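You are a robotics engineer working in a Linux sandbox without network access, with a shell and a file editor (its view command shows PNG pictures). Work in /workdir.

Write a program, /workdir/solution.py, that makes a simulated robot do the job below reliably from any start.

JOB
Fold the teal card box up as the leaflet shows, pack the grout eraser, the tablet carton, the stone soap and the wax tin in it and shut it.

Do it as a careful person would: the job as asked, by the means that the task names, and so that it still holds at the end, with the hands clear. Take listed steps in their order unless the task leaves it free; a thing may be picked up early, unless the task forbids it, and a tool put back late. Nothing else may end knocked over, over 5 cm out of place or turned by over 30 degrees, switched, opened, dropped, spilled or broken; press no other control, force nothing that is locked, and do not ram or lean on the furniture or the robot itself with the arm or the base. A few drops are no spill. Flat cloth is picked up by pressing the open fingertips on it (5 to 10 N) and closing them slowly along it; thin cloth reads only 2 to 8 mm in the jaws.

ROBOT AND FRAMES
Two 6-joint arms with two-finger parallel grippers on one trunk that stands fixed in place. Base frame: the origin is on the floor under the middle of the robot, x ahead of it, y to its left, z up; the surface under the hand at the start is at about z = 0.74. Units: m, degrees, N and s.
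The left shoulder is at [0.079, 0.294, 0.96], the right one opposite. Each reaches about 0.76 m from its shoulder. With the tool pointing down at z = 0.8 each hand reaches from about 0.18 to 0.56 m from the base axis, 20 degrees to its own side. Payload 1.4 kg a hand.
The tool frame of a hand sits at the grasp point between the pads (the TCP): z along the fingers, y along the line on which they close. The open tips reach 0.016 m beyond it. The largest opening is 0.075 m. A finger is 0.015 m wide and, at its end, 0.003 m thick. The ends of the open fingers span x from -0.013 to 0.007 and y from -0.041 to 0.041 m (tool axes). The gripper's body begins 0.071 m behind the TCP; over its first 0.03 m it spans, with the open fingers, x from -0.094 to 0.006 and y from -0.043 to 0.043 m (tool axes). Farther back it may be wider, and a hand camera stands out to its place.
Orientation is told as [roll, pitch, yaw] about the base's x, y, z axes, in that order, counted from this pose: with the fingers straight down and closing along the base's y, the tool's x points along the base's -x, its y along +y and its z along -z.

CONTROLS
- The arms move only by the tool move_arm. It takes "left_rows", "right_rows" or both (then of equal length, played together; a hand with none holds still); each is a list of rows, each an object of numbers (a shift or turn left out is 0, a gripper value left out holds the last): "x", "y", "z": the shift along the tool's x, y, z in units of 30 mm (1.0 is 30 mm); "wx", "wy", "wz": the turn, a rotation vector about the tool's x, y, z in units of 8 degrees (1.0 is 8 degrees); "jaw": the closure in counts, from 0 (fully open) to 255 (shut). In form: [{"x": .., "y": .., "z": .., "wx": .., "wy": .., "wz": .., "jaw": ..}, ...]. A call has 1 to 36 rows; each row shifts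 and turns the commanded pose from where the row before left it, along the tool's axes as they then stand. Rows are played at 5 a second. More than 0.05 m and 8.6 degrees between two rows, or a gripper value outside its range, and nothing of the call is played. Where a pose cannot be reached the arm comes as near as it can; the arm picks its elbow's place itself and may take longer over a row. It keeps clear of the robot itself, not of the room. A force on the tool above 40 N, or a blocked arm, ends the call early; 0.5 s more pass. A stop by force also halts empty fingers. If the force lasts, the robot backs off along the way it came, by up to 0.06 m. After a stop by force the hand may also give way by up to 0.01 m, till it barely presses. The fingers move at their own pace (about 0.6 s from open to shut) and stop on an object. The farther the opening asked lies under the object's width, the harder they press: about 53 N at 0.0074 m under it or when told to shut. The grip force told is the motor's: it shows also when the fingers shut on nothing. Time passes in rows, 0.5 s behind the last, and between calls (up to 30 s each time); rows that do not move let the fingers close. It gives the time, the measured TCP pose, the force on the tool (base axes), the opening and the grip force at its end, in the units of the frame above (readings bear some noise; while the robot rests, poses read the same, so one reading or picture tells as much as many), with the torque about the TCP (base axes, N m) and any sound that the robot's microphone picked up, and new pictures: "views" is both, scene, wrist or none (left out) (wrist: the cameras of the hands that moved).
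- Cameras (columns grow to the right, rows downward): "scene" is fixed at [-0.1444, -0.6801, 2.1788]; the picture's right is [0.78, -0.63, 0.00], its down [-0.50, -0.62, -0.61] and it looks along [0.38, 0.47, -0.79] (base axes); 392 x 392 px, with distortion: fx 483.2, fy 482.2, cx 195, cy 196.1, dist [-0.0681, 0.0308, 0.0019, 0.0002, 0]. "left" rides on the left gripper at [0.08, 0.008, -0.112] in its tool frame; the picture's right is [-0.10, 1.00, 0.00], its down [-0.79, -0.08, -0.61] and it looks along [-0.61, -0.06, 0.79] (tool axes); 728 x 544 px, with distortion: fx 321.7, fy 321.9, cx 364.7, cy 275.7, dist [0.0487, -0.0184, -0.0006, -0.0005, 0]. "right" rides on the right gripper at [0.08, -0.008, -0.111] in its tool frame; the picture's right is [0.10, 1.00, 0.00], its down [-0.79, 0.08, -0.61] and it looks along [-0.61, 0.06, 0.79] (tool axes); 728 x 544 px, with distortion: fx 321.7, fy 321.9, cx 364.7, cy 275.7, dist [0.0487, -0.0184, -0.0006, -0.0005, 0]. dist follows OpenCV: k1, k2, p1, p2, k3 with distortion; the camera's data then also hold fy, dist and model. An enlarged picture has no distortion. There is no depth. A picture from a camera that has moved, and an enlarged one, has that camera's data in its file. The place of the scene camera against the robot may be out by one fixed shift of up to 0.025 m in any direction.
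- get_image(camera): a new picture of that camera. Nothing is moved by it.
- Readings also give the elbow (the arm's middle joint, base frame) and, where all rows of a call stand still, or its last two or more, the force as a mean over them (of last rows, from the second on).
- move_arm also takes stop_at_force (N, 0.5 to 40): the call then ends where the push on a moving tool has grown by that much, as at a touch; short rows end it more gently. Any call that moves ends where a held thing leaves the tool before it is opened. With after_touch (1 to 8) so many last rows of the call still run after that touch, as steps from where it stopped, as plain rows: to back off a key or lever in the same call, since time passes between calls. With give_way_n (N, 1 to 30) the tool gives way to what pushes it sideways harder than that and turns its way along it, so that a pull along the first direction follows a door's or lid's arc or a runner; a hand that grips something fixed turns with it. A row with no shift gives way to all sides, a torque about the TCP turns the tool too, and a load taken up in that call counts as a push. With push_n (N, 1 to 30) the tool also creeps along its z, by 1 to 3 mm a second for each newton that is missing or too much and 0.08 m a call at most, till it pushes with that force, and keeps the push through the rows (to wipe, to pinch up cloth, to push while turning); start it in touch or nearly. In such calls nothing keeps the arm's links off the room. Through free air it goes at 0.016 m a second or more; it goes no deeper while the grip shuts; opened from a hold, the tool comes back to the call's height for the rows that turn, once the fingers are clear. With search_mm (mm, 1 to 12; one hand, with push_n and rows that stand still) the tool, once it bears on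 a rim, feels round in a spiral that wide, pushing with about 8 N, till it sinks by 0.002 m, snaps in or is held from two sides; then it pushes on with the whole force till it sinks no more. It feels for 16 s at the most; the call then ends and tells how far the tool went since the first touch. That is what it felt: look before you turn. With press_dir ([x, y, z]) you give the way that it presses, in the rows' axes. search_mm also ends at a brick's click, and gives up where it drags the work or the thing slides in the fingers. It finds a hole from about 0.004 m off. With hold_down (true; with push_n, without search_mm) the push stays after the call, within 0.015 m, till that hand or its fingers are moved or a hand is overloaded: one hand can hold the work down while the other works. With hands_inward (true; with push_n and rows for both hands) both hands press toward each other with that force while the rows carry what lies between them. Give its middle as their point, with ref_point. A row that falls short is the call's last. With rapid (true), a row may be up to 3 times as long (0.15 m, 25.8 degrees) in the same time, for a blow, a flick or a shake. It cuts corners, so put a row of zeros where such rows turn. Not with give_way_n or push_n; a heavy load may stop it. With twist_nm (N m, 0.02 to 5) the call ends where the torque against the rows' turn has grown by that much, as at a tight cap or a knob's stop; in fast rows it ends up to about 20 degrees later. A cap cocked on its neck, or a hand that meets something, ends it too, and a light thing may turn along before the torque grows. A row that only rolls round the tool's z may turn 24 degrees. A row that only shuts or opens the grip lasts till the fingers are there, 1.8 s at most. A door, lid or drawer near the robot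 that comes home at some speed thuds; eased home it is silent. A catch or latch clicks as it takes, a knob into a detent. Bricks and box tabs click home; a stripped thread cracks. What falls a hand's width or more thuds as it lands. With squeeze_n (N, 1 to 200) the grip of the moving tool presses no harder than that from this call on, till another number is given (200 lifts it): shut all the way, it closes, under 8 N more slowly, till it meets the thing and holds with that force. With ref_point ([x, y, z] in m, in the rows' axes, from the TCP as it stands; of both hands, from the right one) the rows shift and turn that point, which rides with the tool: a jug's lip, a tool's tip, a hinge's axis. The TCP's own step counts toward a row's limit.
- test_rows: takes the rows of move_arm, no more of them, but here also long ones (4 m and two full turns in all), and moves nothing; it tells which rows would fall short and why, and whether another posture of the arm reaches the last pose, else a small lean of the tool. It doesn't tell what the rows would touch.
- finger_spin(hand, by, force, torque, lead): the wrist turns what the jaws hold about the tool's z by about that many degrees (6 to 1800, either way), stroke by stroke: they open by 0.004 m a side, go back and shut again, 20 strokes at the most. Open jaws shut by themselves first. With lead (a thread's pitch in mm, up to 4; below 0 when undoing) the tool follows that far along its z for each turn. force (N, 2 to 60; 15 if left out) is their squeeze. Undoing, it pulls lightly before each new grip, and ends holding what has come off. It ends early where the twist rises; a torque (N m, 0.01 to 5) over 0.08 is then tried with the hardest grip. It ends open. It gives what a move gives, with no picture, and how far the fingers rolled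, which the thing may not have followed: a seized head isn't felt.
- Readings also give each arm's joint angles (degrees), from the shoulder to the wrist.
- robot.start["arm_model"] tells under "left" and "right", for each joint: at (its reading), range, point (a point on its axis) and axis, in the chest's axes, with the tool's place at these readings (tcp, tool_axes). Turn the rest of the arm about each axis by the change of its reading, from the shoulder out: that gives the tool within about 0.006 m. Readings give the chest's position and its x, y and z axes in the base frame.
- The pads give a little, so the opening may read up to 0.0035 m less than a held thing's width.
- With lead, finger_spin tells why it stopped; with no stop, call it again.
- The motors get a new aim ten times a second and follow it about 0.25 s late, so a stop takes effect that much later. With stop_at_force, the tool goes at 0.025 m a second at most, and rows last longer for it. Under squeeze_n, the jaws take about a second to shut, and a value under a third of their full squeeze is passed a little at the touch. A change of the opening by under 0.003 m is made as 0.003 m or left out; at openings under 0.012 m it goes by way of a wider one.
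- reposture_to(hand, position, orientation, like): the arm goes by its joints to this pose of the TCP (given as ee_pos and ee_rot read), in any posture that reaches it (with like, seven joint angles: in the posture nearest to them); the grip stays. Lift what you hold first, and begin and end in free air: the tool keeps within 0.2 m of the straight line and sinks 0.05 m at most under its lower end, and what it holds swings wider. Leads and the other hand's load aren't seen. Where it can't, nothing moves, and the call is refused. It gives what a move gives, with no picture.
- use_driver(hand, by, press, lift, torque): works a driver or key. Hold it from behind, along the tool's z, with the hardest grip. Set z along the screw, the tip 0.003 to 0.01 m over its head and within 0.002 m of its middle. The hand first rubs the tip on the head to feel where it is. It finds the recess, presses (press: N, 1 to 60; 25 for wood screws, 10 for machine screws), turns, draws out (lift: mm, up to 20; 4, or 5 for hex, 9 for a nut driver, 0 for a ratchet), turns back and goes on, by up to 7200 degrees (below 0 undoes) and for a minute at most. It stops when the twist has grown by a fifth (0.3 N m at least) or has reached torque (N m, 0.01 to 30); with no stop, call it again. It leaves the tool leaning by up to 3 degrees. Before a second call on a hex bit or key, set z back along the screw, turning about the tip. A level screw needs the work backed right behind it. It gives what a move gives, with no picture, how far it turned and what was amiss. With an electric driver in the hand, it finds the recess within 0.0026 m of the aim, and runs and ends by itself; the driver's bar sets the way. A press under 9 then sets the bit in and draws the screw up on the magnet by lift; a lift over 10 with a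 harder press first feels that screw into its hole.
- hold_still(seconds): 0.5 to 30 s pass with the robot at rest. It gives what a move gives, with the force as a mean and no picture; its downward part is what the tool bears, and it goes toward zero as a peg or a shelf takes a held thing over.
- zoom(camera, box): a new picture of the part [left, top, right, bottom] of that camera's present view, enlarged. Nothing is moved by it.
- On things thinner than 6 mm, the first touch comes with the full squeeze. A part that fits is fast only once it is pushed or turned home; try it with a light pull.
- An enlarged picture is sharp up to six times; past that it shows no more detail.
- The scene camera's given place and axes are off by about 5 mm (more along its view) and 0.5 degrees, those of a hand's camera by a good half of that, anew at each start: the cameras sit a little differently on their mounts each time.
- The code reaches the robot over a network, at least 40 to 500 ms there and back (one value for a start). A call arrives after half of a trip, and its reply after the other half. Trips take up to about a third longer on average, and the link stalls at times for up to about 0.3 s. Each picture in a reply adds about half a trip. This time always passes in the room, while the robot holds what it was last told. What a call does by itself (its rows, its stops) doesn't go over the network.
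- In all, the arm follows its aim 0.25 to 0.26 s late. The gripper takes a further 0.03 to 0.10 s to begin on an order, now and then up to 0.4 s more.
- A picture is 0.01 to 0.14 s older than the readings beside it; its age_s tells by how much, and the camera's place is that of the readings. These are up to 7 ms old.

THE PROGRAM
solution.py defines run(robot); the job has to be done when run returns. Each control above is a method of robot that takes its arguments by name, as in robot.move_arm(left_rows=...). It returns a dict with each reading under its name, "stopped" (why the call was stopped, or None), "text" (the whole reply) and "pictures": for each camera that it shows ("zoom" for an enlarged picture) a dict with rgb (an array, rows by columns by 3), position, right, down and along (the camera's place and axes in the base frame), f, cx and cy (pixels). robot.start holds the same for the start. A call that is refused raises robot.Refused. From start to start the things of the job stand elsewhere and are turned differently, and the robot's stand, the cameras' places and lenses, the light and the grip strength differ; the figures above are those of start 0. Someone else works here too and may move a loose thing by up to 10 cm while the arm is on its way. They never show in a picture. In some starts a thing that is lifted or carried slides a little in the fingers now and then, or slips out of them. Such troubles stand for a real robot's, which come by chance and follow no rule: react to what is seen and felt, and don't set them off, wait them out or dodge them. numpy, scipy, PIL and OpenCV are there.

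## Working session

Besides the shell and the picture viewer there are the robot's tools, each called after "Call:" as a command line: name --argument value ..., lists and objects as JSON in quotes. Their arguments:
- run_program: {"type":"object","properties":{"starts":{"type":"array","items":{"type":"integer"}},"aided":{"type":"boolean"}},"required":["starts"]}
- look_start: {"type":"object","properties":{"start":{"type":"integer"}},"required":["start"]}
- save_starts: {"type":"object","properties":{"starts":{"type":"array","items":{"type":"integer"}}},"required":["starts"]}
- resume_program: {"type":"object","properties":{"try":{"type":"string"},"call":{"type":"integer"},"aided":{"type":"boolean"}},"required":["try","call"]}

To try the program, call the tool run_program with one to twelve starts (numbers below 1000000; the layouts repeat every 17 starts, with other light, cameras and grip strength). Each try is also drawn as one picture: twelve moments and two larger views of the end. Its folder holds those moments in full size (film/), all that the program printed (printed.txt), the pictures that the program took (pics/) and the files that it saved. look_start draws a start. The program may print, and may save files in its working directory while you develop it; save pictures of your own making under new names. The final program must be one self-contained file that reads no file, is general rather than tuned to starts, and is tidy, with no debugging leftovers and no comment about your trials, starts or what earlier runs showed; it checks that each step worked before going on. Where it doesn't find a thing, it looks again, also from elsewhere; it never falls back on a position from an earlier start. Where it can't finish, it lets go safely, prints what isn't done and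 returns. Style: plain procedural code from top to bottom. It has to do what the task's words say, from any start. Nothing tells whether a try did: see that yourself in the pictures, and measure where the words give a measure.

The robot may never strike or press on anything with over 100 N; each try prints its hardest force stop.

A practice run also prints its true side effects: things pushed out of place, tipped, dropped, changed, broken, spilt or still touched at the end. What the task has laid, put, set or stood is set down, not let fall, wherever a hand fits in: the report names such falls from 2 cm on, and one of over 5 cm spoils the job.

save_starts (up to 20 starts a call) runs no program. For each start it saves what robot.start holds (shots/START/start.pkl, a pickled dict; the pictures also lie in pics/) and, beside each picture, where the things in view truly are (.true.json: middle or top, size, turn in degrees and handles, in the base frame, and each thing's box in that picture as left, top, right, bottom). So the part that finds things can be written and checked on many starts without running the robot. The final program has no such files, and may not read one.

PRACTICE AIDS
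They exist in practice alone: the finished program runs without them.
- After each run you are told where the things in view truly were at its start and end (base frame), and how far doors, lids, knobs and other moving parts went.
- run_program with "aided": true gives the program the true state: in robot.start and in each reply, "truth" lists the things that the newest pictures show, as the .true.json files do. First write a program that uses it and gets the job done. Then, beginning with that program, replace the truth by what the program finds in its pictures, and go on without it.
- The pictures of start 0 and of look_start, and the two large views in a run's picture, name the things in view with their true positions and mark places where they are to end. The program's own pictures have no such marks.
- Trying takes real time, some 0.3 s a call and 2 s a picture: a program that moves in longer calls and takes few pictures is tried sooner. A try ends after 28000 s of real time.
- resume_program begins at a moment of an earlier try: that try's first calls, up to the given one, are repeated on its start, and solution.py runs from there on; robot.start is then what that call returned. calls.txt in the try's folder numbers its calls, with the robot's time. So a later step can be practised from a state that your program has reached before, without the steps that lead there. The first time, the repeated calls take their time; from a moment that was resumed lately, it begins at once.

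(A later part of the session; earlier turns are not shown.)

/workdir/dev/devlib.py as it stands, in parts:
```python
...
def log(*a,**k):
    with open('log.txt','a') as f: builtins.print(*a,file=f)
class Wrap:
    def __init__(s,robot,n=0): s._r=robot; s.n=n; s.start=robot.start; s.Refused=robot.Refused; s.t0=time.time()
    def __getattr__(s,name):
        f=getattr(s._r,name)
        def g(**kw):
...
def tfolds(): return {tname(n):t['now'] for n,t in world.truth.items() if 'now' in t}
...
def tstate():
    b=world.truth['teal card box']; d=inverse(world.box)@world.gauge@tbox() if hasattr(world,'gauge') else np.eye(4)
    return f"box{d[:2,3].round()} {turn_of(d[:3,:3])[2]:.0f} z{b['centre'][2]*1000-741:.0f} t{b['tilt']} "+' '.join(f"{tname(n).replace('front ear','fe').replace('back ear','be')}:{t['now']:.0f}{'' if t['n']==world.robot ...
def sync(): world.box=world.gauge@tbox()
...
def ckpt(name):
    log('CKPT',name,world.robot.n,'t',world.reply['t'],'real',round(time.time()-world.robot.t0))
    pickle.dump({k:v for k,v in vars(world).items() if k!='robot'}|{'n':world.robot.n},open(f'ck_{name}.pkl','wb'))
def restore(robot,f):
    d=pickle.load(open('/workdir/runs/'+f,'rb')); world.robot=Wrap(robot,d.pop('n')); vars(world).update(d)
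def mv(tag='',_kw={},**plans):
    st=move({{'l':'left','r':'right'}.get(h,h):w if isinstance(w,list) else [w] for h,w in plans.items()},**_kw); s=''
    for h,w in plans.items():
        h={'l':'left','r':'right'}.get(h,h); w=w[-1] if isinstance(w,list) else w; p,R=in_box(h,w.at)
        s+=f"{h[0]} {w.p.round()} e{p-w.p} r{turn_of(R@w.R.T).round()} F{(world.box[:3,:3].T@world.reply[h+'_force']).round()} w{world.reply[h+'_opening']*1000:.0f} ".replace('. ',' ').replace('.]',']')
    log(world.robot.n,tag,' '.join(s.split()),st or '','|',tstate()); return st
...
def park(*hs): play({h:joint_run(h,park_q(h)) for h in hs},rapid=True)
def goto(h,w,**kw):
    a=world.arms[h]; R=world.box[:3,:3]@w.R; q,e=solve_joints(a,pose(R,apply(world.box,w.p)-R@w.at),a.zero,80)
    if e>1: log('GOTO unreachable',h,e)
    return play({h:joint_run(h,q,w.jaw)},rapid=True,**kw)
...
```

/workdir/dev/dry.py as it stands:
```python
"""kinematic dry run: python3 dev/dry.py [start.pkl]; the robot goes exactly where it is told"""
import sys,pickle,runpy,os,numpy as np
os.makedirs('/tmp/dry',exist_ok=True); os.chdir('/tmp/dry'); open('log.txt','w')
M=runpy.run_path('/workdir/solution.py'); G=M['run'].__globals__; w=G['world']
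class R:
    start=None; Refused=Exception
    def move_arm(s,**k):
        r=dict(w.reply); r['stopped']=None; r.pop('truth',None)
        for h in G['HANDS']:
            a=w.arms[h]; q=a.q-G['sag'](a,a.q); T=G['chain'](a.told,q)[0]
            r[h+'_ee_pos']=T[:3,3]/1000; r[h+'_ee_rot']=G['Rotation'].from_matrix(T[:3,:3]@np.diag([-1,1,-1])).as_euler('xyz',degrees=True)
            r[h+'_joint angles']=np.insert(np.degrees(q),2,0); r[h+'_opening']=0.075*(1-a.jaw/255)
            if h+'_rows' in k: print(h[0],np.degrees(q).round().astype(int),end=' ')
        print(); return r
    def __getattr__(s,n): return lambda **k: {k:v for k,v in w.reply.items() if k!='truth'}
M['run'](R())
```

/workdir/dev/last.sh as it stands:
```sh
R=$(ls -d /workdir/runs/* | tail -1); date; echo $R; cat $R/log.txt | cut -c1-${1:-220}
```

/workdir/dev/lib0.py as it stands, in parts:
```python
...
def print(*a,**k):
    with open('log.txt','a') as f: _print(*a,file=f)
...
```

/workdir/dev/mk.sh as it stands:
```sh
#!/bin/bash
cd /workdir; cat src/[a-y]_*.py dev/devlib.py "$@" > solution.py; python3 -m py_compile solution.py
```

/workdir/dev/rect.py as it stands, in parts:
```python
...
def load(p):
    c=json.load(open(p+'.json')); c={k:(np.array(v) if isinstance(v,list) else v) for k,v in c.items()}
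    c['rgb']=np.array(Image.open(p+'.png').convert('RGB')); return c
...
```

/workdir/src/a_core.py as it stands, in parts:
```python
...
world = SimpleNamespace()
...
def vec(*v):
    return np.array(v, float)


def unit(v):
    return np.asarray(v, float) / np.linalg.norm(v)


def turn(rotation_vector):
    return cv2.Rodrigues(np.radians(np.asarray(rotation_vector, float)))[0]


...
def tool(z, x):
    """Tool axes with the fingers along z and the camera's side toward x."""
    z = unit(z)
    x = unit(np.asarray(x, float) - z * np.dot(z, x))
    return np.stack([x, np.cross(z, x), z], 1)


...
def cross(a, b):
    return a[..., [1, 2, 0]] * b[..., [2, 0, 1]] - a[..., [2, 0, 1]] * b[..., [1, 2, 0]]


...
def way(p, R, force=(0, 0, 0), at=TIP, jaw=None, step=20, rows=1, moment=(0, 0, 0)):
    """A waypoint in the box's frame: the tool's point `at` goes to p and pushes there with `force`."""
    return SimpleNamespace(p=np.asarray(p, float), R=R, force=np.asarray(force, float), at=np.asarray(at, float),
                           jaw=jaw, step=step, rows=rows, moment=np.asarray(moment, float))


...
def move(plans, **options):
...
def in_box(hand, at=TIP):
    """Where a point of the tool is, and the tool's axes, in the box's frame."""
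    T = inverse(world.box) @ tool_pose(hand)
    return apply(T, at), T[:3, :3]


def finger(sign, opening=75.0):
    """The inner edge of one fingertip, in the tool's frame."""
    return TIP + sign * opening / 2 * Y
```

```bash
cd /workdir && bash dev/last.sh 200
```

```text
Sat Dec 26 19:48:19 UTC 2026
/workdir/runs/029_start6
41 hold l [-10 0 3] e[-0.5 1.9 -3.1] r[ 0 -1 -0] F[ 0 -2 18] w0  | box[0. 0.] 0 z0 t0 side+:15
43  r [145 0 4] e[-1.6 2.6 0.9] r[ 0 0 -0] F[ 0 -0 3] w0  | box[0. 0.] 0 z0 t0 side+:15
44 under r [124 0 3] e[0.1 2.4 1.2] r[-0 -0 -0] F[ 1 -0 -1] w0  | box[0. 0.] 0 z0 t0 side+:16
45 push90 r [89 0 38] e[10 1.1 -6.8] r[-0 -3 -1] F[ 7 -0 1] w0  | box[0. 0.] 0 z0 t0 side+:69
46 back r [121 0 15] e[ 1.4 -1.4 -1.1] r[ 0 -0 0] F[-1 -0 2] w0  | box[0. 0.] 0 z0 t0 side+:33
47 push110 r [76 0 37] e[ 18.9 -1.7 -14.8] r[-1 -4 -1] F[ 7 -1 1] w0  | box[0. 0.] 0 z0 t0 side+:70
48 back r [114 0 26] e[ 3.8 -2.1 -4.3] r[-0 -1 0] F[-0 0 1] w0  | box[0. 0.] 0 z0 t0 side+:40
49 push130 r [65 0 31] e[ 26 -1.8 -18 ] r[-1 -6 -1] F[ 8 -2 2] w0  | box[0. 0.] 0 z0 t0 side+:76
50 back r [104 0 34] e[ 6.8 -2 -7.2] r[-0 -2 -0] F[-2 1 -2] w0  | box[0. 0.] 0 z0 t0 side+:51
51 push150 r [56 0 22] e[ 32.1 -2.5 -18.2] r[-1 -7 -1] F[ 8 -0 3] w0  | box[0. 0.] 0 z0 t0 side+:82
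52 back r [92 0 38] e[ 8.6 -3.5 -10.1] r[-0 -2 0] F[-2 1 -2] w0  | box[0. 0.] 0 z0 t0 side+:65
box[0. 0.] 0 z0 t0 side+:65
54  r [119 -3 122] e[-1.7 0.5 3.3] r[0 0 0] F[-1 2 -0] w0  | box[0. 0.] 0 z0 t0 side+:52
55  l [-31 2 90] e[ 0.8 2.9 -6.8] r[ 1 -0 -0] F[ 1 -1 -1] w0  | box[0. 0.] 0 z0 t0 side+:52
CKPT b 55 t 113.7 real 90
59 hold r [10 0 3] e[ 4.2 -2.5 -3.1] r[-1 -1 0] F[ 8 -0 20] w0  | box[-2.  0.] 0 z0 t0 side+:52
61 land l [-138 0 0] e[ 1.1 3.7 -0.3] r[ 1 -0 0] F[-0 1 8] w0  | box[-2.  0.] 0 z0 t0 side+:52
62 edge l [-132 0 0] e[-0.7 3.8 1.4] r[ 1 -1 0] F[-9 1 4] w0  | box[-2.  0.] 0 z0 t0 side+:52
63 (3, 6, 10) l [-131 0 9] e[33 1.9 -1.5] r[-0 -6 -0] F[-2 2 -1] w0  | box[-2.  0.] 0 z0 t0 side+:52
64 (15, 20, 25) l [-127 0 20] e[35.3 -3.9 -7.2] r[-2 -6 0] F[-0 1 -2] w0  | box[-2.  0.] 0 z0 t0 side+:52
65 (32, 39, 45) l [-118 0 33] e[ 31.5 -3.3 -12.2] r[-2 -6 0] F[-2 3 -1] w0  | box[-2.  0.] 0 z0 t0 side+:52
66 (52, 60) l [-109 0 40] e[ 27.1 -2.4 -16.1] r[-1 -5 -0] F[-2 4 -0] w0  | box[-2.  0.] 0 z0 t0 side+:52
```

```bash
cd /workdir && cat >> dev/devlib.py <<'E'
def lean(d,a,x): return tool(-Z*np.cos(np.radians(a))-unit(d)*np.sin(np.radians(a)),x)
def rad(o,th): return o*np.cos(np.radians(th))+Z*np.sin(np.radians(th))
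def hold(h,p,d,press=16,x=-Y,a=45):
    R=lean(d,a,x); goto(h,way(vec(*p,80),R,jaw=0)); mv('hold',**{h:[way(vec(*p,10),R),way(vec(*p,2.8),R,(0,0,-press),rows=3)]})
def unhold(h,up=70):
    p,R=in_box(h); mv(**{h:[way(p,R,rows=2),way(p+Z*up,R)]})
def gf(h): return f"g{world.reply[h+'_gripper_force']:.0f} o{world.reply[h+'_opening']*1000:.1f}"
E
cat > dev/g2.py <<'E'
def roll(h,H,o,th0,ths,tx,r=18,name=''):
    sync(); H=vec(*H,1.4); R=lambda t: tool(-rad(o,t),tx); ax=np.cross(o,Z)
    goto(h,way(H+rad(o,th0)*60+Z*20,R(th0),jaw=26))
    mv('in',**{h:[way(H+rad(o,th0)*52,R(th0)),way(H+rad(o,th0)*r,R(th0),step=10)]})
    mv('shut',**{h:[way(H+rad(o,th0)*r,R(th0),jaw=0,rows=3)]}); log(gf(h)); t0=th0
    for t in ths:
        mv(f'roll{t}',**{h:[way(H+rad(o,u)*r,R(u),-Z*4,moment=ax*200*np.sign(t-t0)*(t>t0)) for u in np.linspace(t0,t,int(abs(t-t0)/7)+2)[1:]]}); t0=t; log(gf(h))
    mv('open',**{h:[way(H+rad(o,t)*r,R(t),jaw=26,rows=3),way(H+rad(o,t)*80,R(t))]})
def pinch(h,hinge,out,L,rhos,press=20,tx=None,sq=14):
    sync(); H=vec(*hinge,0); ax=np.cross(out,Z); R0=tool(-Z,tx); sg=int(np.sign(R0[:,1]@out)); Rr=lambda r: turn(ax*r)@R0; B=finger(sg,75)
    goto(h,way(H+out*(L+4)+Z*30,Rr(-3),at=B,jaw=75))
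    mv(**{h:[way(H+out*(L+4)+Z*5,Rr(-3),at=B),way(H+out*(L+4),Rr(-3),(0,0,-5),at=B,step=3),way(H+out*(L+4-37.5)+Z*1.4,Rr(-2.4),(0,0,-press*0.5),rows=2)]})
    mv('sq',_kw=dict(squeeze_n=sq),**{h:[way(H+out*(L+4-37.5)+Z*1.4,Rr(-2.4),(0,0,-press),rows=2),way(H+out*(L+4-37.5)+Z*1.4,Rr(-2.4),(0,0,-press),jaw=0,rows=3)]}); log(gf(h))
    for rho in rhos:
        w=world.reply[h+'_opening']*1000; a=-(in_box(h,finger(-sg,w))[0]-H)@out
        move({h:[way(H-out*a+Z*2.8,Rr(rho),(0,0,-press),at=finger(-sg,w),rows=2)]}); o=world.reply[h+'_opening']*1000
        log(rho,gf(h),in_box(h,finger(sg,o))[0],in_box(h,finger(-sg,o))[0],(world.box[:3,:3].T@world.reply[h+'_force']).round(),tstate())
        if o<35: break
    mv('open',_kw=dict(squeeze_n=200),**{h:[way(H-out*a+Z*2.8,Rr(rho),(0,0,-8),at=finger(-sg,75),jaw=75,rows=3),way(H-out*a+Z*50,Rr(rho),at=finger(-sg,75))]})
def run(robot):
    restore(robot,'029_start6/ck_b.pkl'); park('right')
    roll('left',(86.5,0),X,52,(90,105,120,90),-Y); ckpt('a')
    goto('left',way((-60,0,120),tool(-Z,-Y)))
    pinch('left',(-86.5,0),-X,45,(2,6,10,15,20,26,32,38,45),tx=-Y); ckpt('b')
E
dev/mk.sh dev/g2.py && python3 dev/dry.py | tail -32 | tr '\n' ' '
```

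```text
r [-24  -2 107  74  90 -17]  l [ 51  69  43  88 123  36]  l [ 49  68  56  77 123  33]  l [ 49  68  56  77 123  33]  l [34 49 83 51 89 13]  l [27 48 86 47 74  7]  l [21 51 86 47 59  0]  l [34 49 83 51 89 13]  l [34 43 78 61 89 13]  l [15 40 74 68 90 -6]  l [  9  49  79  55  87 -12]  l [  9  53  81  50  87 -12]  l [  9  53  81  50  87 -12]  l [ 11  51  83  48  92 -10]  l [  6  49  76  58  92 -15]  
```

Call:
resume_program --try "runs/029_start6" --call 55 --aided true

```text
start 6: the program ran to its end; ended at 154 s after 20 calls; force stops 0; side effects: none; picture: runs/030_start6/film.png
truly, at the start (base frame, m): teal card box middle [0.367, -0.004, 0.741], turned -111.0 degrees; grout eraser middle [0.466, -0.254, 0.753], turned -9.0 degrees; teal card box inside top [0.369, -0.005, 0.743], turned -111.0 degrees; tablet carton middle [0.553, -0.34, 0.753], turned -9.0 degrees; stone soap middle [0.565, -0.269, 0.753], turned -9.0 degrees; wax tin middle [0.455, -0.325, 0.753], turned -99.0 degrees; teal card box wall top middle [0.26, 0.038, 0.741], turned to -0.0 degrees (shut 90.0, open 0.0); teal card box front wall middle [0.284, 0.028, 0.741], turned to -0.0 degrees (shut 90.0, open 0.0); teal card box inner wall middle [0.237, 0.047, 0.741], turned to 0.0 degrees (shut 90.0, open 0.0); teal card box right front ear middle [0.242, -0.072, 0.741], turned to -0.0 degrees (shut 90.0, open 0.0); teal card box left front ear middle [0.322, 0.131, 0.741], turned to -0.0 degrees (shut 90.0, open 0.0); teal card box right side middle [0.328, -0.106, 0.741], turned to 0.0 degrees (shut 90.0, open 0.0); teal card box left side middle [0.407, 0.097, 0.741], turned to 0.0 degrees (shut 90.0, open 0.0); teal card box back wall middle [0.451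, -0.037, 0.741], turned to -0.0 degrees (shut 90.0, open 0.0); grey goods tray middle [0.51, -0.297, 0.746], turned -99.0 degrees; teal card box right back ear middle [0.41, -0.138, 0.741], turned to 0.0 degrees (shut 90.0, open 0.0)
truly, at the end (base frame, m): teal card box middle [0.412, 0.157, 0.741], turned -115.0 degrees; grout eraser middle [0.466, -0.254, 0.753], turned -9.0 degrees; teal card box inside top [0.413, 0.156, 0.743], turned -115.0 degrees; tablet carton middle [0.553, -0.34, 0.753], turned -9.0 degrees; stone soap middle [0.565, -0.269, 0.753], turned -9.0 degrees; wax tin middle [0.455, -0.325, 0.753], turned -99.0 degrees; teal card box left side middle [0.459, 0.255, 0.746], turned to 12.1 degrees (shut 90.0, open 0.0); teal card box left back ear middle [0.539, 0.216, 0.746], turned to 0.6 degrees (shut 90.0, open 0.0); teal card box left front ear middle [0.376, 0.294, 0.746], turned to 0.1 degrees (shut 90.0, open 0.0); teal card box back wall middle [0.493, 0.118, 0.742], turned to 0.1 degrees (shut 90.0, open 0.0); teal card box front wall middle [0.331, 0.195, 0.742], turned to 0.4 degrees (shut 90.0, open 0.0); teal card box wall top middle [0.308, 0.206, 0.742], turned to -0.0 degrees (shut 90.0, open 0.0); teal card box left lid wing middle [0.613, 0.17, 0.742], turned to 0.1 degrees (shut 90.0, open 0.0); teal card box inner wall middle [0.285, 0.217, 0.742], turned to -0.0 degrees (shut 90.0, open 0.0); teal card box right side middle [0.37, 0.069, 0.761], turned to 60.6 degrees (shut 90.0, open 0.0); teal card box lid middle [0.568, 0.082, 0.742], turned to -0.1 degrees (shut 90.0, open 0.0)
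truly, parts that move: teal card box wall top turns from 90 (shut) to 0 (open) degrees: -0 at the start, -0 to -0 on the way, -0 at the end; teal card box front wall turns from 90 (shut) to 0 (open) degrees: -0 at the start, -0 to 0.6 on the way, 0.4 at the end; teal card box inner wall turns from 90 (shut) to 0 (open) degrees: 0 at the start, 0 to 0 on the way, -0 at the end; teal card box right front ear turns from 90 (shut) to 0 (open) degrees: -0 at the start, -0.2 to 0.5 on the way, -0.2 at the end; teal card box left front ear turns from 90 (shut) to 0 (open) degrees: -0 at the start, -0 to 0.2 on the way, 0.1 at the end; teal card box right side turns from 90 (shut) to 0 (open) degrees: 0 at the start, 0 to 120.4 on the way, 60.6 at the end; teal card box left side turns from 90 (shut) to 0 (open) degrees: 0 at the start, 0 to 27 on the way, 12.1 at the end; teal card box back wall turns from 90 (shut) to 0 (open) degrees: -0 at the start, -0.1 to 0.6 on the way, 0.1 at the end
```

```bash
cd /workdir && bash dev/last.sh 200
```

```text
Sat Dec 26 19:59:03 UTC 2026
/workdir/runs/030_start6
GOTO unreachable left 17.173177402150642
58 in l [98 0 16] e[ 3.4 1.8 -4.4] r[ 1 -0 -0] F[ 1 -0 1] w26  | box[0. 0.] 0 z0 t0 side+:52
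59 shut l [98 0 16] e[-2.6 2.3 -0.1] r[ 0 1 -1] F[1 3 0] w2  | box[-0.  1.] 0 z1 t0 side+:51
g57 o2.1
60 roll90 l [86 0 19] e[-0.1 1.7 -1.4] r[ 1 0 -0] F[1 1 7] w2  | box[0. 0.] 0 z1 t0 side+:89
g58 o2.1
61 roll105 l [82 0 19] e[ 0.1 1.6 -1.4] r[ 1 -0 -0] F[ 0 -1 5] w2  | box[-0.  1.] 0 z1 t1 back:1 side+:105
g58 o2.1
62 roll120 l [78 0 17] e[ 0.6 1.8 -1.8] r[ 1 -0 -0] F[-0 -5 6] w2  | box[-1.  2.] -1 z1 t0 side+:120
g58 o2.1
63 roll90 l [86 0 19] e[-0.9 2.4 -1.3] r[ 0 0 -0] F[ 0 -3 5] w2  | box[0. 2.] -1 z1 t1 back:1 side+:90
g58 o2.1
64 open l [86 0 81] e[-0 2.6 -5.9] r[1 0 0] F[ 1 -2 -1] w26  | box[-8.  1.] -2 z1 t0 side+:61
CKPT a 64 t 131.0 real 41
67  l [-98 0 1] e[ 0.9 1.8 -1.3] r[ 0 0 -0] F[ 1 -2 12] w75  | box[ 0. -0.] 0 z0 t0 be-:1 side+:61
68 sq l [-98 0 1] e[ 1.6 1.1 -1.9] r[-0 0 -0] F[-1 1 23] w72  | box[-1. -0.] 0 z0 t0 be-:1 side+:61
g10 o71.8
2 g9 o71.5 [-131.9    2.2    2.7] [-60.4   1.5   1.1] [-2.  4. 22.] box[-1. -0.] 0 z0 t0 be-:1 side-:5 side+:61
6 g16 o71.0 [-131.1    2.1    7.2] [-60.4   1.4   1.1] [-2.  2. 22.] box[-1. -0.] 0 z0 t0 be-:1 side-:11 side+:61
10 g12 o70.5 [-129.8    2.    12.9] [-60.3   1.3   1.5] [-2.  4. 22.] box[-1. -0.] 0 z0 t0 be-:1 side-:19 side+:61
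15 g9 o68.1 [-126.5    2.2   18.6] [-60.5   1.6   1.7] [-1.  2. 22.] box[-1. -0.] 0 z0 t0 be-:1 side-:27 side+:61
20 g0 o52.8 [-120.3    2.4   21. ] [-70.9   2.3   2.2] [-0.  1. 20.] box[ 2. -0.] 0 z0 t0 be-:1 side-:17 side+:61
26 g0 o30.7 [-103.    2.   15.] [-75.3   2.    1.6] [ 2.  1. 24.] box[ 0. -0.] 0 z0 t0 be-:1 side-:12 side+:61
75 open l [-71 0 50] e[-3.1 5.6 -2.7] r[ 1 1 -0] F[-0 -1 -1] w75  | box[-1. -0.] 0 z0 t0 be-:1 side-:12 side+:61
CKPT b 75 t 153.9 real 98
```

```bash
cd /workdir && cat > dev/g3.py <<'E'
def roll(h,H,o,t,tx,wait=0,r=18,name='side+',reps=1):
    sync(); H=vec(*H,1.4); R=lambda t: tool(-rad(o,t),tx); ax=np.cross(o,Z); th0=max(tfolds()[name],62)
    move({h:[way(H+rad(o,th0)*62,R(th0),jaw=30),way(H+rad(o,th0)*r,R(th0),step=15),way(H+rad(o,th0)*r,R(th0),jaw=0,rows=3)]})
    arc=lambda a,b,**k:[way(H+rad(o,u)*r,R(u),-Z*4,**k) for u in np.linspace(a,b,int(abs(b-a)/7)+2)[1:]]
    mv(f'roll{t}',**{h:arc(th0,t,moment=ax*200)+(arc(t,70)+arc(70,t,moment=ax*200))*(reps-1)})
    if wait: world.reply=world.robot.hold_still(seconds=wait)
    mv('back',**{h:arc(t,t-30)})
    mv('open',**{h:[way(H+rad(o,t-30)*r,R(t-30),jaw=40,rows=2),way(H+rad(o,80)*r,R(80)),way(H+rad(o,80)*70,R(80))]})
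    world.reply=world.robot.hold_still(seconds=3); log('   3 s later',tstate())
def run(robot):
    restore(robot,'030_start6/ck_a.pkl')
    roll('left',(86.5,0),X,120,-Y)
    roll('left',(86.5,0),X,120,-Y,wait=12)
    roll('left',(86.5,0),X,135,-Y)
    roll('left',(86.5,0),X,150,-Y); ckpt('a')
E
dev/mk.sh dev/g3.py && python3 dev/dry.py | tail -32 | tr '\n' ' '
```

```text
l [ 45  58  71  64 116  24]  l [20 52 85 50 60 -3]  l [33 48 84 50 89 11]  l [39 46 76 63 99 16]  l [ 45  58  71  64 116  24]  l [20 52 85 50 60 -3]  l [33 48 84 50 89 11]  l [39 46 76 63 99 16]  l [ 45  58  71  64 116  24]  l [ 15  59  79  56  45 -12]  l [26 48 86 48 74  4]  l [39 46 76 63 99 16]  l [ 45  58  71  64 116  24]  l [ 11  71  67  70  33 -25]  l [20 52 85 50 60 -3]  l [39 46 76 63 99 16]  
```

Call:
resume_program --try "runs/030_start6" --call 64 --aided true

```text
start 6: the program ran to its end; ended at 201 s after 21 calls; force stops 0; side effects: none; picture: runs/031_start6/film.png
truly, at the start (base frame, m): teal card box middle [0.367, -0.004, 0.741], turned -111.0 degrees; grout eraser middle [0.466, -0.254, 0.753], turned -9.0 degrees; teal card box inside top [0.369, -0.005, 0.743], turned -111.0 degrees; tablet carton middle [0.553, -0.34, 0.753], turned -9.0 degrees; stone soap middle [0.565, -0.269, 0.753], turned -9.0 degrees; wax tin middle [0.455, -0.325, 0.753], turned -99.0 degrees; teal card box wall top middle [0.26, 0.038, 0.741], turned to -0.0 degrees (shut 90.0, open 0.0); teal card box front wall middle [0.284, 0.028, 0.741], turned to -0.0 degrees (shut 90.0, open 0.0); teal card box inner wall middle [0.237, 0.047, 0.741], turned to 0.0 degrees (shut 90.0, open 0.0); teal card box right front ear middle [0.242, -0.072, 0.741], turned to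 -0.0 degrees (shut 90.0, open 0.0); teal card box left front ear middle [0.322, 0.131, 0.741], turned to -0.0 degrees (shut 90.0, open 0.0); teal card box right side middle [0.328, -0.106, 0.741], turned to 0.0 degrees (shut 90.0, open 0.0); teal card box left side middle [0.407, 0.097, 0.741], turned to 0.0 degrees (shut 90.0, open 0.0); teal card box back wall middle [0.451, -0.037, 0.741], turned to -0.0 degrees (shut 90.0, open 0.0); grey goods tray middle [0.51, -0.297, 0.746], turned -99.0 degrees; teal card box right back ear middle [0.41, -0.138, 0.741], turned to 0.0 degrees (shut 90.0, open 0.0)
truly, at the end (base frame, m): teal card box middle [0.42, 0.159, 0.741], turned -119.0 degrees; grout eraser middle [0.466, -0.254, 0.753], turned -9.0 degrees; teal card box inside top [0.422, 0.158, 0.743], turned -119.0 degrees; tablet carton middle [0.553, -0.34, 0.753], turned -9.0 degrees; stone soap middle [0.565, -0.269, 0.753], turned -9.0 degrees; wax tin middle [0.455, -0.325, 0.753], turned -99.0 degrees; teal card box right side middle [0.377, 0.079, 0.764], turned to 79.5 degrees (shut 90.0, open 0.0); teal card box right back ear middle [0.454, 0.036, 0.763], turned to -3.1 degrees (shut 90.0, open 0.0); teal card box right front ear middle [0.296, 0.122, 0.763], turned to -3.1 degrees (shut 90.0, open 0.0); teal card box back wall middle [0.499, 0.116, 0.741], turned to -0.0 degrees (shut 90.0, open 0.0); teal card box front wall middle [0.342, 0.202, 0.742], turned to 0.1 degrees (shut 90.0, open 0.0); teal card box wall top middle [0.319, 0.214, 0.742], turned to 0.0 degrees (shut 90.0, open 0.0); teal card box right lid wing middle [0.528, -0.012, 0.742], turned to 0.2 degrees (shut 90.0, open 0.0); teal card box inner wall middle [0.297, 0.226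, 0.742], turned to -0.0 degrees (shut 90.0, open 0.0); teal card box lid middle [0.572, 0.076, 0.742], turned to 0.0 degrees (shut 90.0, open 0.0); teal card box left side middle [0.472, 0.255, 0.742], turned to 1.3 degrees (shut 90.0, open 0.0)
truly, parts that move: teal card box wall top turns from 90 (shut) to 0 (open) degrees: -0 at the start, -0 to -0 on the way, 0 at the end; teal card box front wall turns from 90 (shut) to 0 (open) degrees: -0 at the start, -0 to 0.2 on the way, 0.1 at the end; teal card box inner wall turns from 90 (shut) to 0 (open) degrees: 0 at the start, 0 to 0 on the way, -0 at the end; teal card box right front ear turns from 90 (shut) to 0 (open) degrees: -0 at the start, -8 to -0 on the way, -3.1 at the end; teal card box left front ear turns from 90 (shut) to 0 (open) degrees: -0 at the start, -0 to 0.1 on the way, 0.1 at the end; teal card box right side turns from 90 (shut) to 0 (open) degrees: 0 at the start, 0 to 142.9 on the way, 79.5 at the end; teal card box left side turns from 90 (shut) to 0 (open) degrees: 0 at the start, 0 to 2 on the way, 1.3 at the end; teal card box back wall turns from 90 (shut) to 0 (open) degrees: -0 at the start, -0.1 to 0.6 on the way, -0 at the end
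```

```bash
cd /workdir && bash dev/last.sh 200
```

```text
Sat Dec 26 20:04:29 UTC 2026
/workdir/runs/031_start6
66 roll120 l [78 0 17] e[ 2.2 2.1 -7 ] r[ 1 0 -1] F[ 1 -2 3] w2  | box[0. 2.] -1 z1 t0 side+:120
67 back l [86 0 19] e[-0.5 2.2 -7 ] r[ 0 0 -1] F[-0 -4 3] w2  | box[0. 1.] -1 z1 t0 side+:90
68 open l [99 0 70] e[ 0.6 3.9 -5.4] r[ 1 -0 0] F[-1 -1 -1] w40  | box[-0.  1.] -1 z1 t0 side+:64
   3 s later box[-0.  1.] -1 z1 t0 side+:64
71 roll120 l [78 0 17] e[ 4.6 2.9 -8.7] r[ 1 -0 -1] F[ 1 -2 2] w2  | box[2. 3.] -1 z1 t0 side+:120
73 back l [86 0 19] e[-0.2 2.7 -9 ] r[ 1 0 -0] F[ 0 -4 3] w2  | box[0. 1.] -0 z1 t0 side+:90
74 open l [99 0 70] e[ 1 3.2 -4.8] r[ 1 -0 -0] F[-1 -2 -1] w40  | box[0. 1.] -0 z1 t0 side+:71
   3 s later box[0. 1.] -0 z1 t0 side+:71
77 roll135 l [74 0 14] e[ 4.5 2.3 -6.2] r[ 1 -1 -1] F[ 1 -3 3] w2  | box[2. 3.] -2 z0 t0 be+:-1 fe+:-1 side+:136
78 back l [82 0 19] e[ 2.1 2.4 -6.8] r[ 1 -0 -1] F[-0 0 6] w2  | box[2. 3.] -1 z1 t0 be+:-1 fe+:-1 side+:106
79 open l [99 0 70] e[ 1.4 3.7 -5.4] r[ 1 -0 -0] F[-1 -1 -1] w40  | box[0. 2.] -1 z0 t0 be+:-1 fe+:-1 side+:75
   3 s later box[0. 2.] -1 z0 t0 be+:-1 fe+:-1 side+:75
82 roll150 l [71 0 10] e[2.7 2.9 1.5] r[ 1 2 -2] F[ 3 -4 8] w3  | box[-4.  5.] -2 z3 t2 side-:2 be+:-8 fe+:-8 side+:143
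83 back l [78 0 17] e[ 0.2 1.3 -8 ] r[ 1 0 -1] F[-2 2 3] w2  | box[-4.  2.] -1 z1 t0 side-:1 be+:-3 fe+:-3 side+:120
84 open l [99 0 70] e[ 2.5 3.6 -5.1] r[ 1 -0 0] F[-0 -0 0] w40  | box[-6.  1.] -2 z0 t0 side-:1 be+:-3 fe+:-3 side+:80
   3 s later box[-6.  1.] -2 z0 t0 side-:1 be+:-3 fe+:-3 side+:80
CKPT a 85 t 200.9 real 183
```

```bash
cd /workdir && python3 - <<'E'
s=open('dev/g3.py').read()
s=s[:s.index('def run')].replace("world.reply=world.robot.hold_still(seconds=3); log('   3 s later',tstate())","").replace("if wait: world.reply=world.robot.hold_still(seconds=wait)","t0=time.time()\n    for w in wait: world.reply=world.robot.hold_still(seconds=w)\n    log('real',time.time()-t0)")+'''def run(robot):
    restore(robot,'030_start6/ck_a.pkl')
    roll('left',(86.5,0),X,133,-Y,wait=[30]); ckpt('a')
    roll('left',(86.5,0),X,133,-Y,wait=[30,30]); ckpt('b')
'''
open('dev/g3.py','w').write(s)
E
dev/mk.sh dev/g3.py
```

```text
(no output)
```

Call:
resume_program --try "runs/030_start6" --call 64 --aided true

```text
start 6: the program ran to its end; ended at 245 s after 11 calls; force stops 0; side effects: none; picture: runs/032_start6/film.png
truly, at the start (base frame, m): teal card box middle [0.367, -0.004, 0.741], turned -111.0 degrees; grout eraser middle [0.466, -0.254, 0.753], turned -9.0 degrees; teal card box inside top [0.369, -0.005, 0.743], turned -111.0 degrees; tablet carton middle [0.553, -0.34, 0.753], turned -9.0 degrees; stone soap middle [0.565, -0.269, 0.753], turned -9.0 degrees; wax tin middle [0.455, -0.325, 0.753], turned -99.0 degrees; teal card box wall top middle [0.26, 0.038, 0.741], turned to -0.0 degrees (shut 90.0, open 0.0); teal card box front wall middle [0.284, 0.028, 0.741], turned to -0.0 degrees (shut 90.0, open 0.0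); teal card box inner wall middle [0.237, 0.047, 0.741], turned to 0.0 degrees (shut 90.0, open 0.0); teal card box right front ear middle [0.242, -0.072, 0.741], turned to -0.0 degrees (shut 90.0, open 0.0); teal card box left front ear middle [0.322, 0.131, 0.741], turned to -0.0 degrees (shut 90.0, open 0.0); teal card box right side middle [0.328, -0.106, 0.741], turned to 0.0 degrees (shut 90.0, open 0.0); teal card box left side middle [0.407, 0.097, 0.741], turned to 0.0 degrees (shut 90.0, open 0.0); teal card box back wall middle [0.451, -0.037, 0.741], turned to -0.0 degrees (shut 90.0, open 0.0); grey goods tray middle [0.51, -0.297, 0.746], turned -99.0 degrees; teal card box right back ear middle [0.41, -0.138, 0.741], turned to 0.0 degrees (shut 90.0, open 0.0)
truly, at the end (base frame, m): teal card box middle [0.415, 0.157, 0.741], turned -117.0 degrees; grout eraser middle [0.466, -0.254, 0.753], turned -9.0 degrees; teal card box inside top [0.417, 0.156, 0.743], turned -117.0 degrees; tablet carton middle [0.553, -0.34, 0.753], turned -9.0 degrees; stone soap middle [0.565, -0.269, 0.753], turned -9.0 degrees; wax tin middle [0.455, -0.325, 0.753], turned -99.0 degrees; teal card box right side middle [0.374, 0.076, 0.764], turned to 79.7 degrees (shut 90.0, open 0.0); teal card box right back ear middle [0.454, 0.036, 0.764], turned to -0.1 degrees (shut 90.0, open 0.0); teal card box right front ear middle [0.293, 0.118, 0.764], turned to -0.2 degrees (shut 90.0, open 0.0); teal card box back wall middle [0.495, 0.117, 0.742], turned to 0.0 degrees (shut 90.0, open 0.0); teal card box front wall middle [0.336, 0.198, 0.742], turned to 0.1 degrees (shut 90.0, open 0.0); teal card box wall top middle [0.313, 0.209, 0.742], turned to -0.0 degrees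 (shut 90.0, open 0.0); teal card box right lid wing middle [0.528, -0.01, 0.742], turned to 0.2 degrees (shut 90.0, open 0.0); teal card box inner wall middle [0.29, 0.221, 0.742], turned to -0.0 degrees (shut 90.0, open 0.0); teal card box lid middle [0.57, 0.079, 0.742], turned to -0.0 degrees (shut 90.0, open 0.0); teal card box left side middle [0.465, 0.255, 0.742], turned to 0.4 degrees (shut 90.0, open 0.0)
truly, parts that move: teal card box wall top turns from 90 (shut) to 0 (open) degrees: -0 at the start, -0 to -0 on the way, -0 at the end; teal card box front wall turns from 90 (shut) to 0 (open) degrees: -0 at the start, -0 to 0.1 on the way, 0.1 at the end; teal card box inner wall turns from 90 (shut) to 0 (open) degrees: 0 at the start, 0 to 0 on the way, -0 at the end; teal card box right front ear turns from 90 (shut) to 0 (open) degrees: -0 at the start, -0.2 to -0 on the way, -0.2 at the end; teal card box left front ear turns from 90 (shut) to 0 (open) degrees: -0 at the start, -0 to -0 on the way, -0 at the end; teal card box right side turns from 90 (shut) to 0 (open) degrees: 0 at the start, 0 to 133.9 on the way, 79.7 at the end; teal card box left side turns from 90 (shut) to 0 (open) degrees: 0 at the start, 0 to 0.4 on the way, 0.4 at the end; teal card box back wall turns from 90 (shut) to 0 (open) degrees: -0 at the start, -0 to 0.1 on the way, 0 at the end
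```

```bash
cd /workdir && bash dev/last.sh 200
```

```text
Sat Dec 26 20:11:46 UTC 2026
/workdir/runs/032_start6
66 roll133 l [74 0 15] e[ 4.3 2.1 -7.3] r[ 1 -1 -1] F[ 2 -5 4] w2  | box[0. 1.] -2 z0 t0 side+:134
real 94.29941248893738
68 back l [82 0 19] e[-0 1.8 -8.5] r[ 1 -0 -1] F[-1 1 3] w2  | box[-1.  0.] -1 z1 t0 side+:104
69 open l [99 0 70] e[ 1 2.7 -5.7] r[ 1 -0 0] F[0 0 0] w40  | box[-1.  0.] -1 z0 t0 side+:80
CKPT a 69 t 173.1 real 122
71 roll133 l [74 0 15] e[ 4.5 2.7 -7.5] r[ 1 -0 -1] F[ 2 -4 2] w2  | box[-0.  3.] -2 z0 t0 side+:133
real 201.27384209632874
74 back l [82 0 19] e[ 0.1 2.6 -9.2] r[ 1 -0 -1] F[-1 -0 3] w2  | box[-1.  2.] -1 z0 t0 side+:104
75 open l [99 0 70] e[ 0.6 4.1 -4.2] r[ 1 -0 -0] F[-1 -0 -1] w40  | box[-1.  2.] -1 z0 t0 side+:80
CKPT b 75 t 244.6 real 354
```

```bash
cd /workdir && python3 - <<'E'
import json,glob,mujoco,pickle
print(mujoco.__version__, mujoco.mj_multiRay.__doc__[:600])
T=json.load(open(glob.glob('shots/6/pics/*scene*.true.json')[0]))['things']
for t in T:
    if 'ear' in t['name'] or 'wall' in t['name'] or 'side' in t['name'][-5:]: continue
    print(t)
print(T[5])
s=pickle.load(open('shots/6/start.pkl','rb')); print(s.keys(), s['pictures']['left'].keys())
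E
```

```text
3.10.0 mj_multiRay(m: mujoco._structs.MjModel, d: mujoco._structs.MjData, pnt: typing.Annotated[numpy.typing.NDArray[numpy.float64], "[3, 1]"], vec: typing.Annotated[numpy.typing.NDArray[numpy.float64], "[m, 1]"], geomgroup: typing.Annotated[numpy.typing.NDArray[numpy.uint8], "[6, 1]"] | None, flg_static: bool, bodyexclude: typing.SupportsInt | typing.SupportsIndex, geomid: typing.Annotated[numpy.typing.NDArray[numpy.int32], "[m, 1]", "flags.writeable"], dist: typing.Annotated[numpy.typing.NDArray[numpy.float64], "[m, 1]", "flags.writeable"], normal: typing.Annotated[numpy.typing.NDArray[numpy.float6
{'name': 'teal card box', 'centre': [0.367, -0.004, 0.741], 'size': [0.173, 0.133, 0.003], 'yaw': -111.0, 'tilt': 0, 'foot_top_z': [0.74, 0.743], 'box': [170, 226, 258, 298]}
{'name': 'grout eraser', 'centre': [0.466, -0.254, 0.753], 'size': [0.058, 0.03, 0.019], 'yaw': -9.0, 'tilt': 0, 'foot_top_z': [0.744, 0.763], 'box': [210, 168, 225, 183]}
{'name': 'tablet carton', 'centre': [0.553, -0.34, 0.753], 'size': [0.066, 0.042, 0.019], 'yaw': -9.0, 'tilt': 0, 'foot_top_z': [0.744, 0.763], 'box': [195, 142, 219, 161]}
{'name': 'stone soap', 'centre': [0.565, -0.269, 0.753], 'size': [0.062, 0.038, 0.018], 'yaw': -9.0, 'tilt': 0, 'foot_top_z': [0.744, 0.762], 'box': [182, 155, 205, 173]}
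{'name': 'wax tin', 'centre': [0.455, -0.325, 0.753], 'size': [0.044, 0.044, 0.019], 'yaw': -99.0, 'tilt': 0, 'foot_top_z': [0.744, 0.763], 'box': [226, 157, 236, 171]}
{'name': 'grey goods tray', 'centre': [0.51, -0.297, 0.746], 'size': [0.17, 0.22, 0.012], 'yaw': -99.0, 'tilt': 0, 'foot_top_z': [0.74, 0.752], 'box': [170, 138, 236, 192]}
{'name': 'wax tin', 'centre': [0.455, -0.325, 0.753], 'size': [0.044, 0.044, 0.019], 'yaw': -99.0, 'tilt': 0, 'foot_top_z': [0.744, 0.763], 'box': [226, 157, 236, 171]}
dict_keys(['stopped', 'text', 't', 'left_ee_pos', 'left_ee_rot', 'left_force', 'left_moment', 'left_opening', 'left_gripper_force', 'left_joint angles', 'left_elbow', 'right_ee_pos', 'right_ee_rot', 'right_force', 'right_moment', 'right_opening', 'right_gripper_force', 'right_joint angles', 'right_elbow', 'chest position', 'chest axes', 'pictures', 'arm_model']) dict_keys(['position', 'right', 'down', 'along', 'f', 'cx', 'cy', 'fy', 'dist', 'model', 'age_s', 'rgb'])
```

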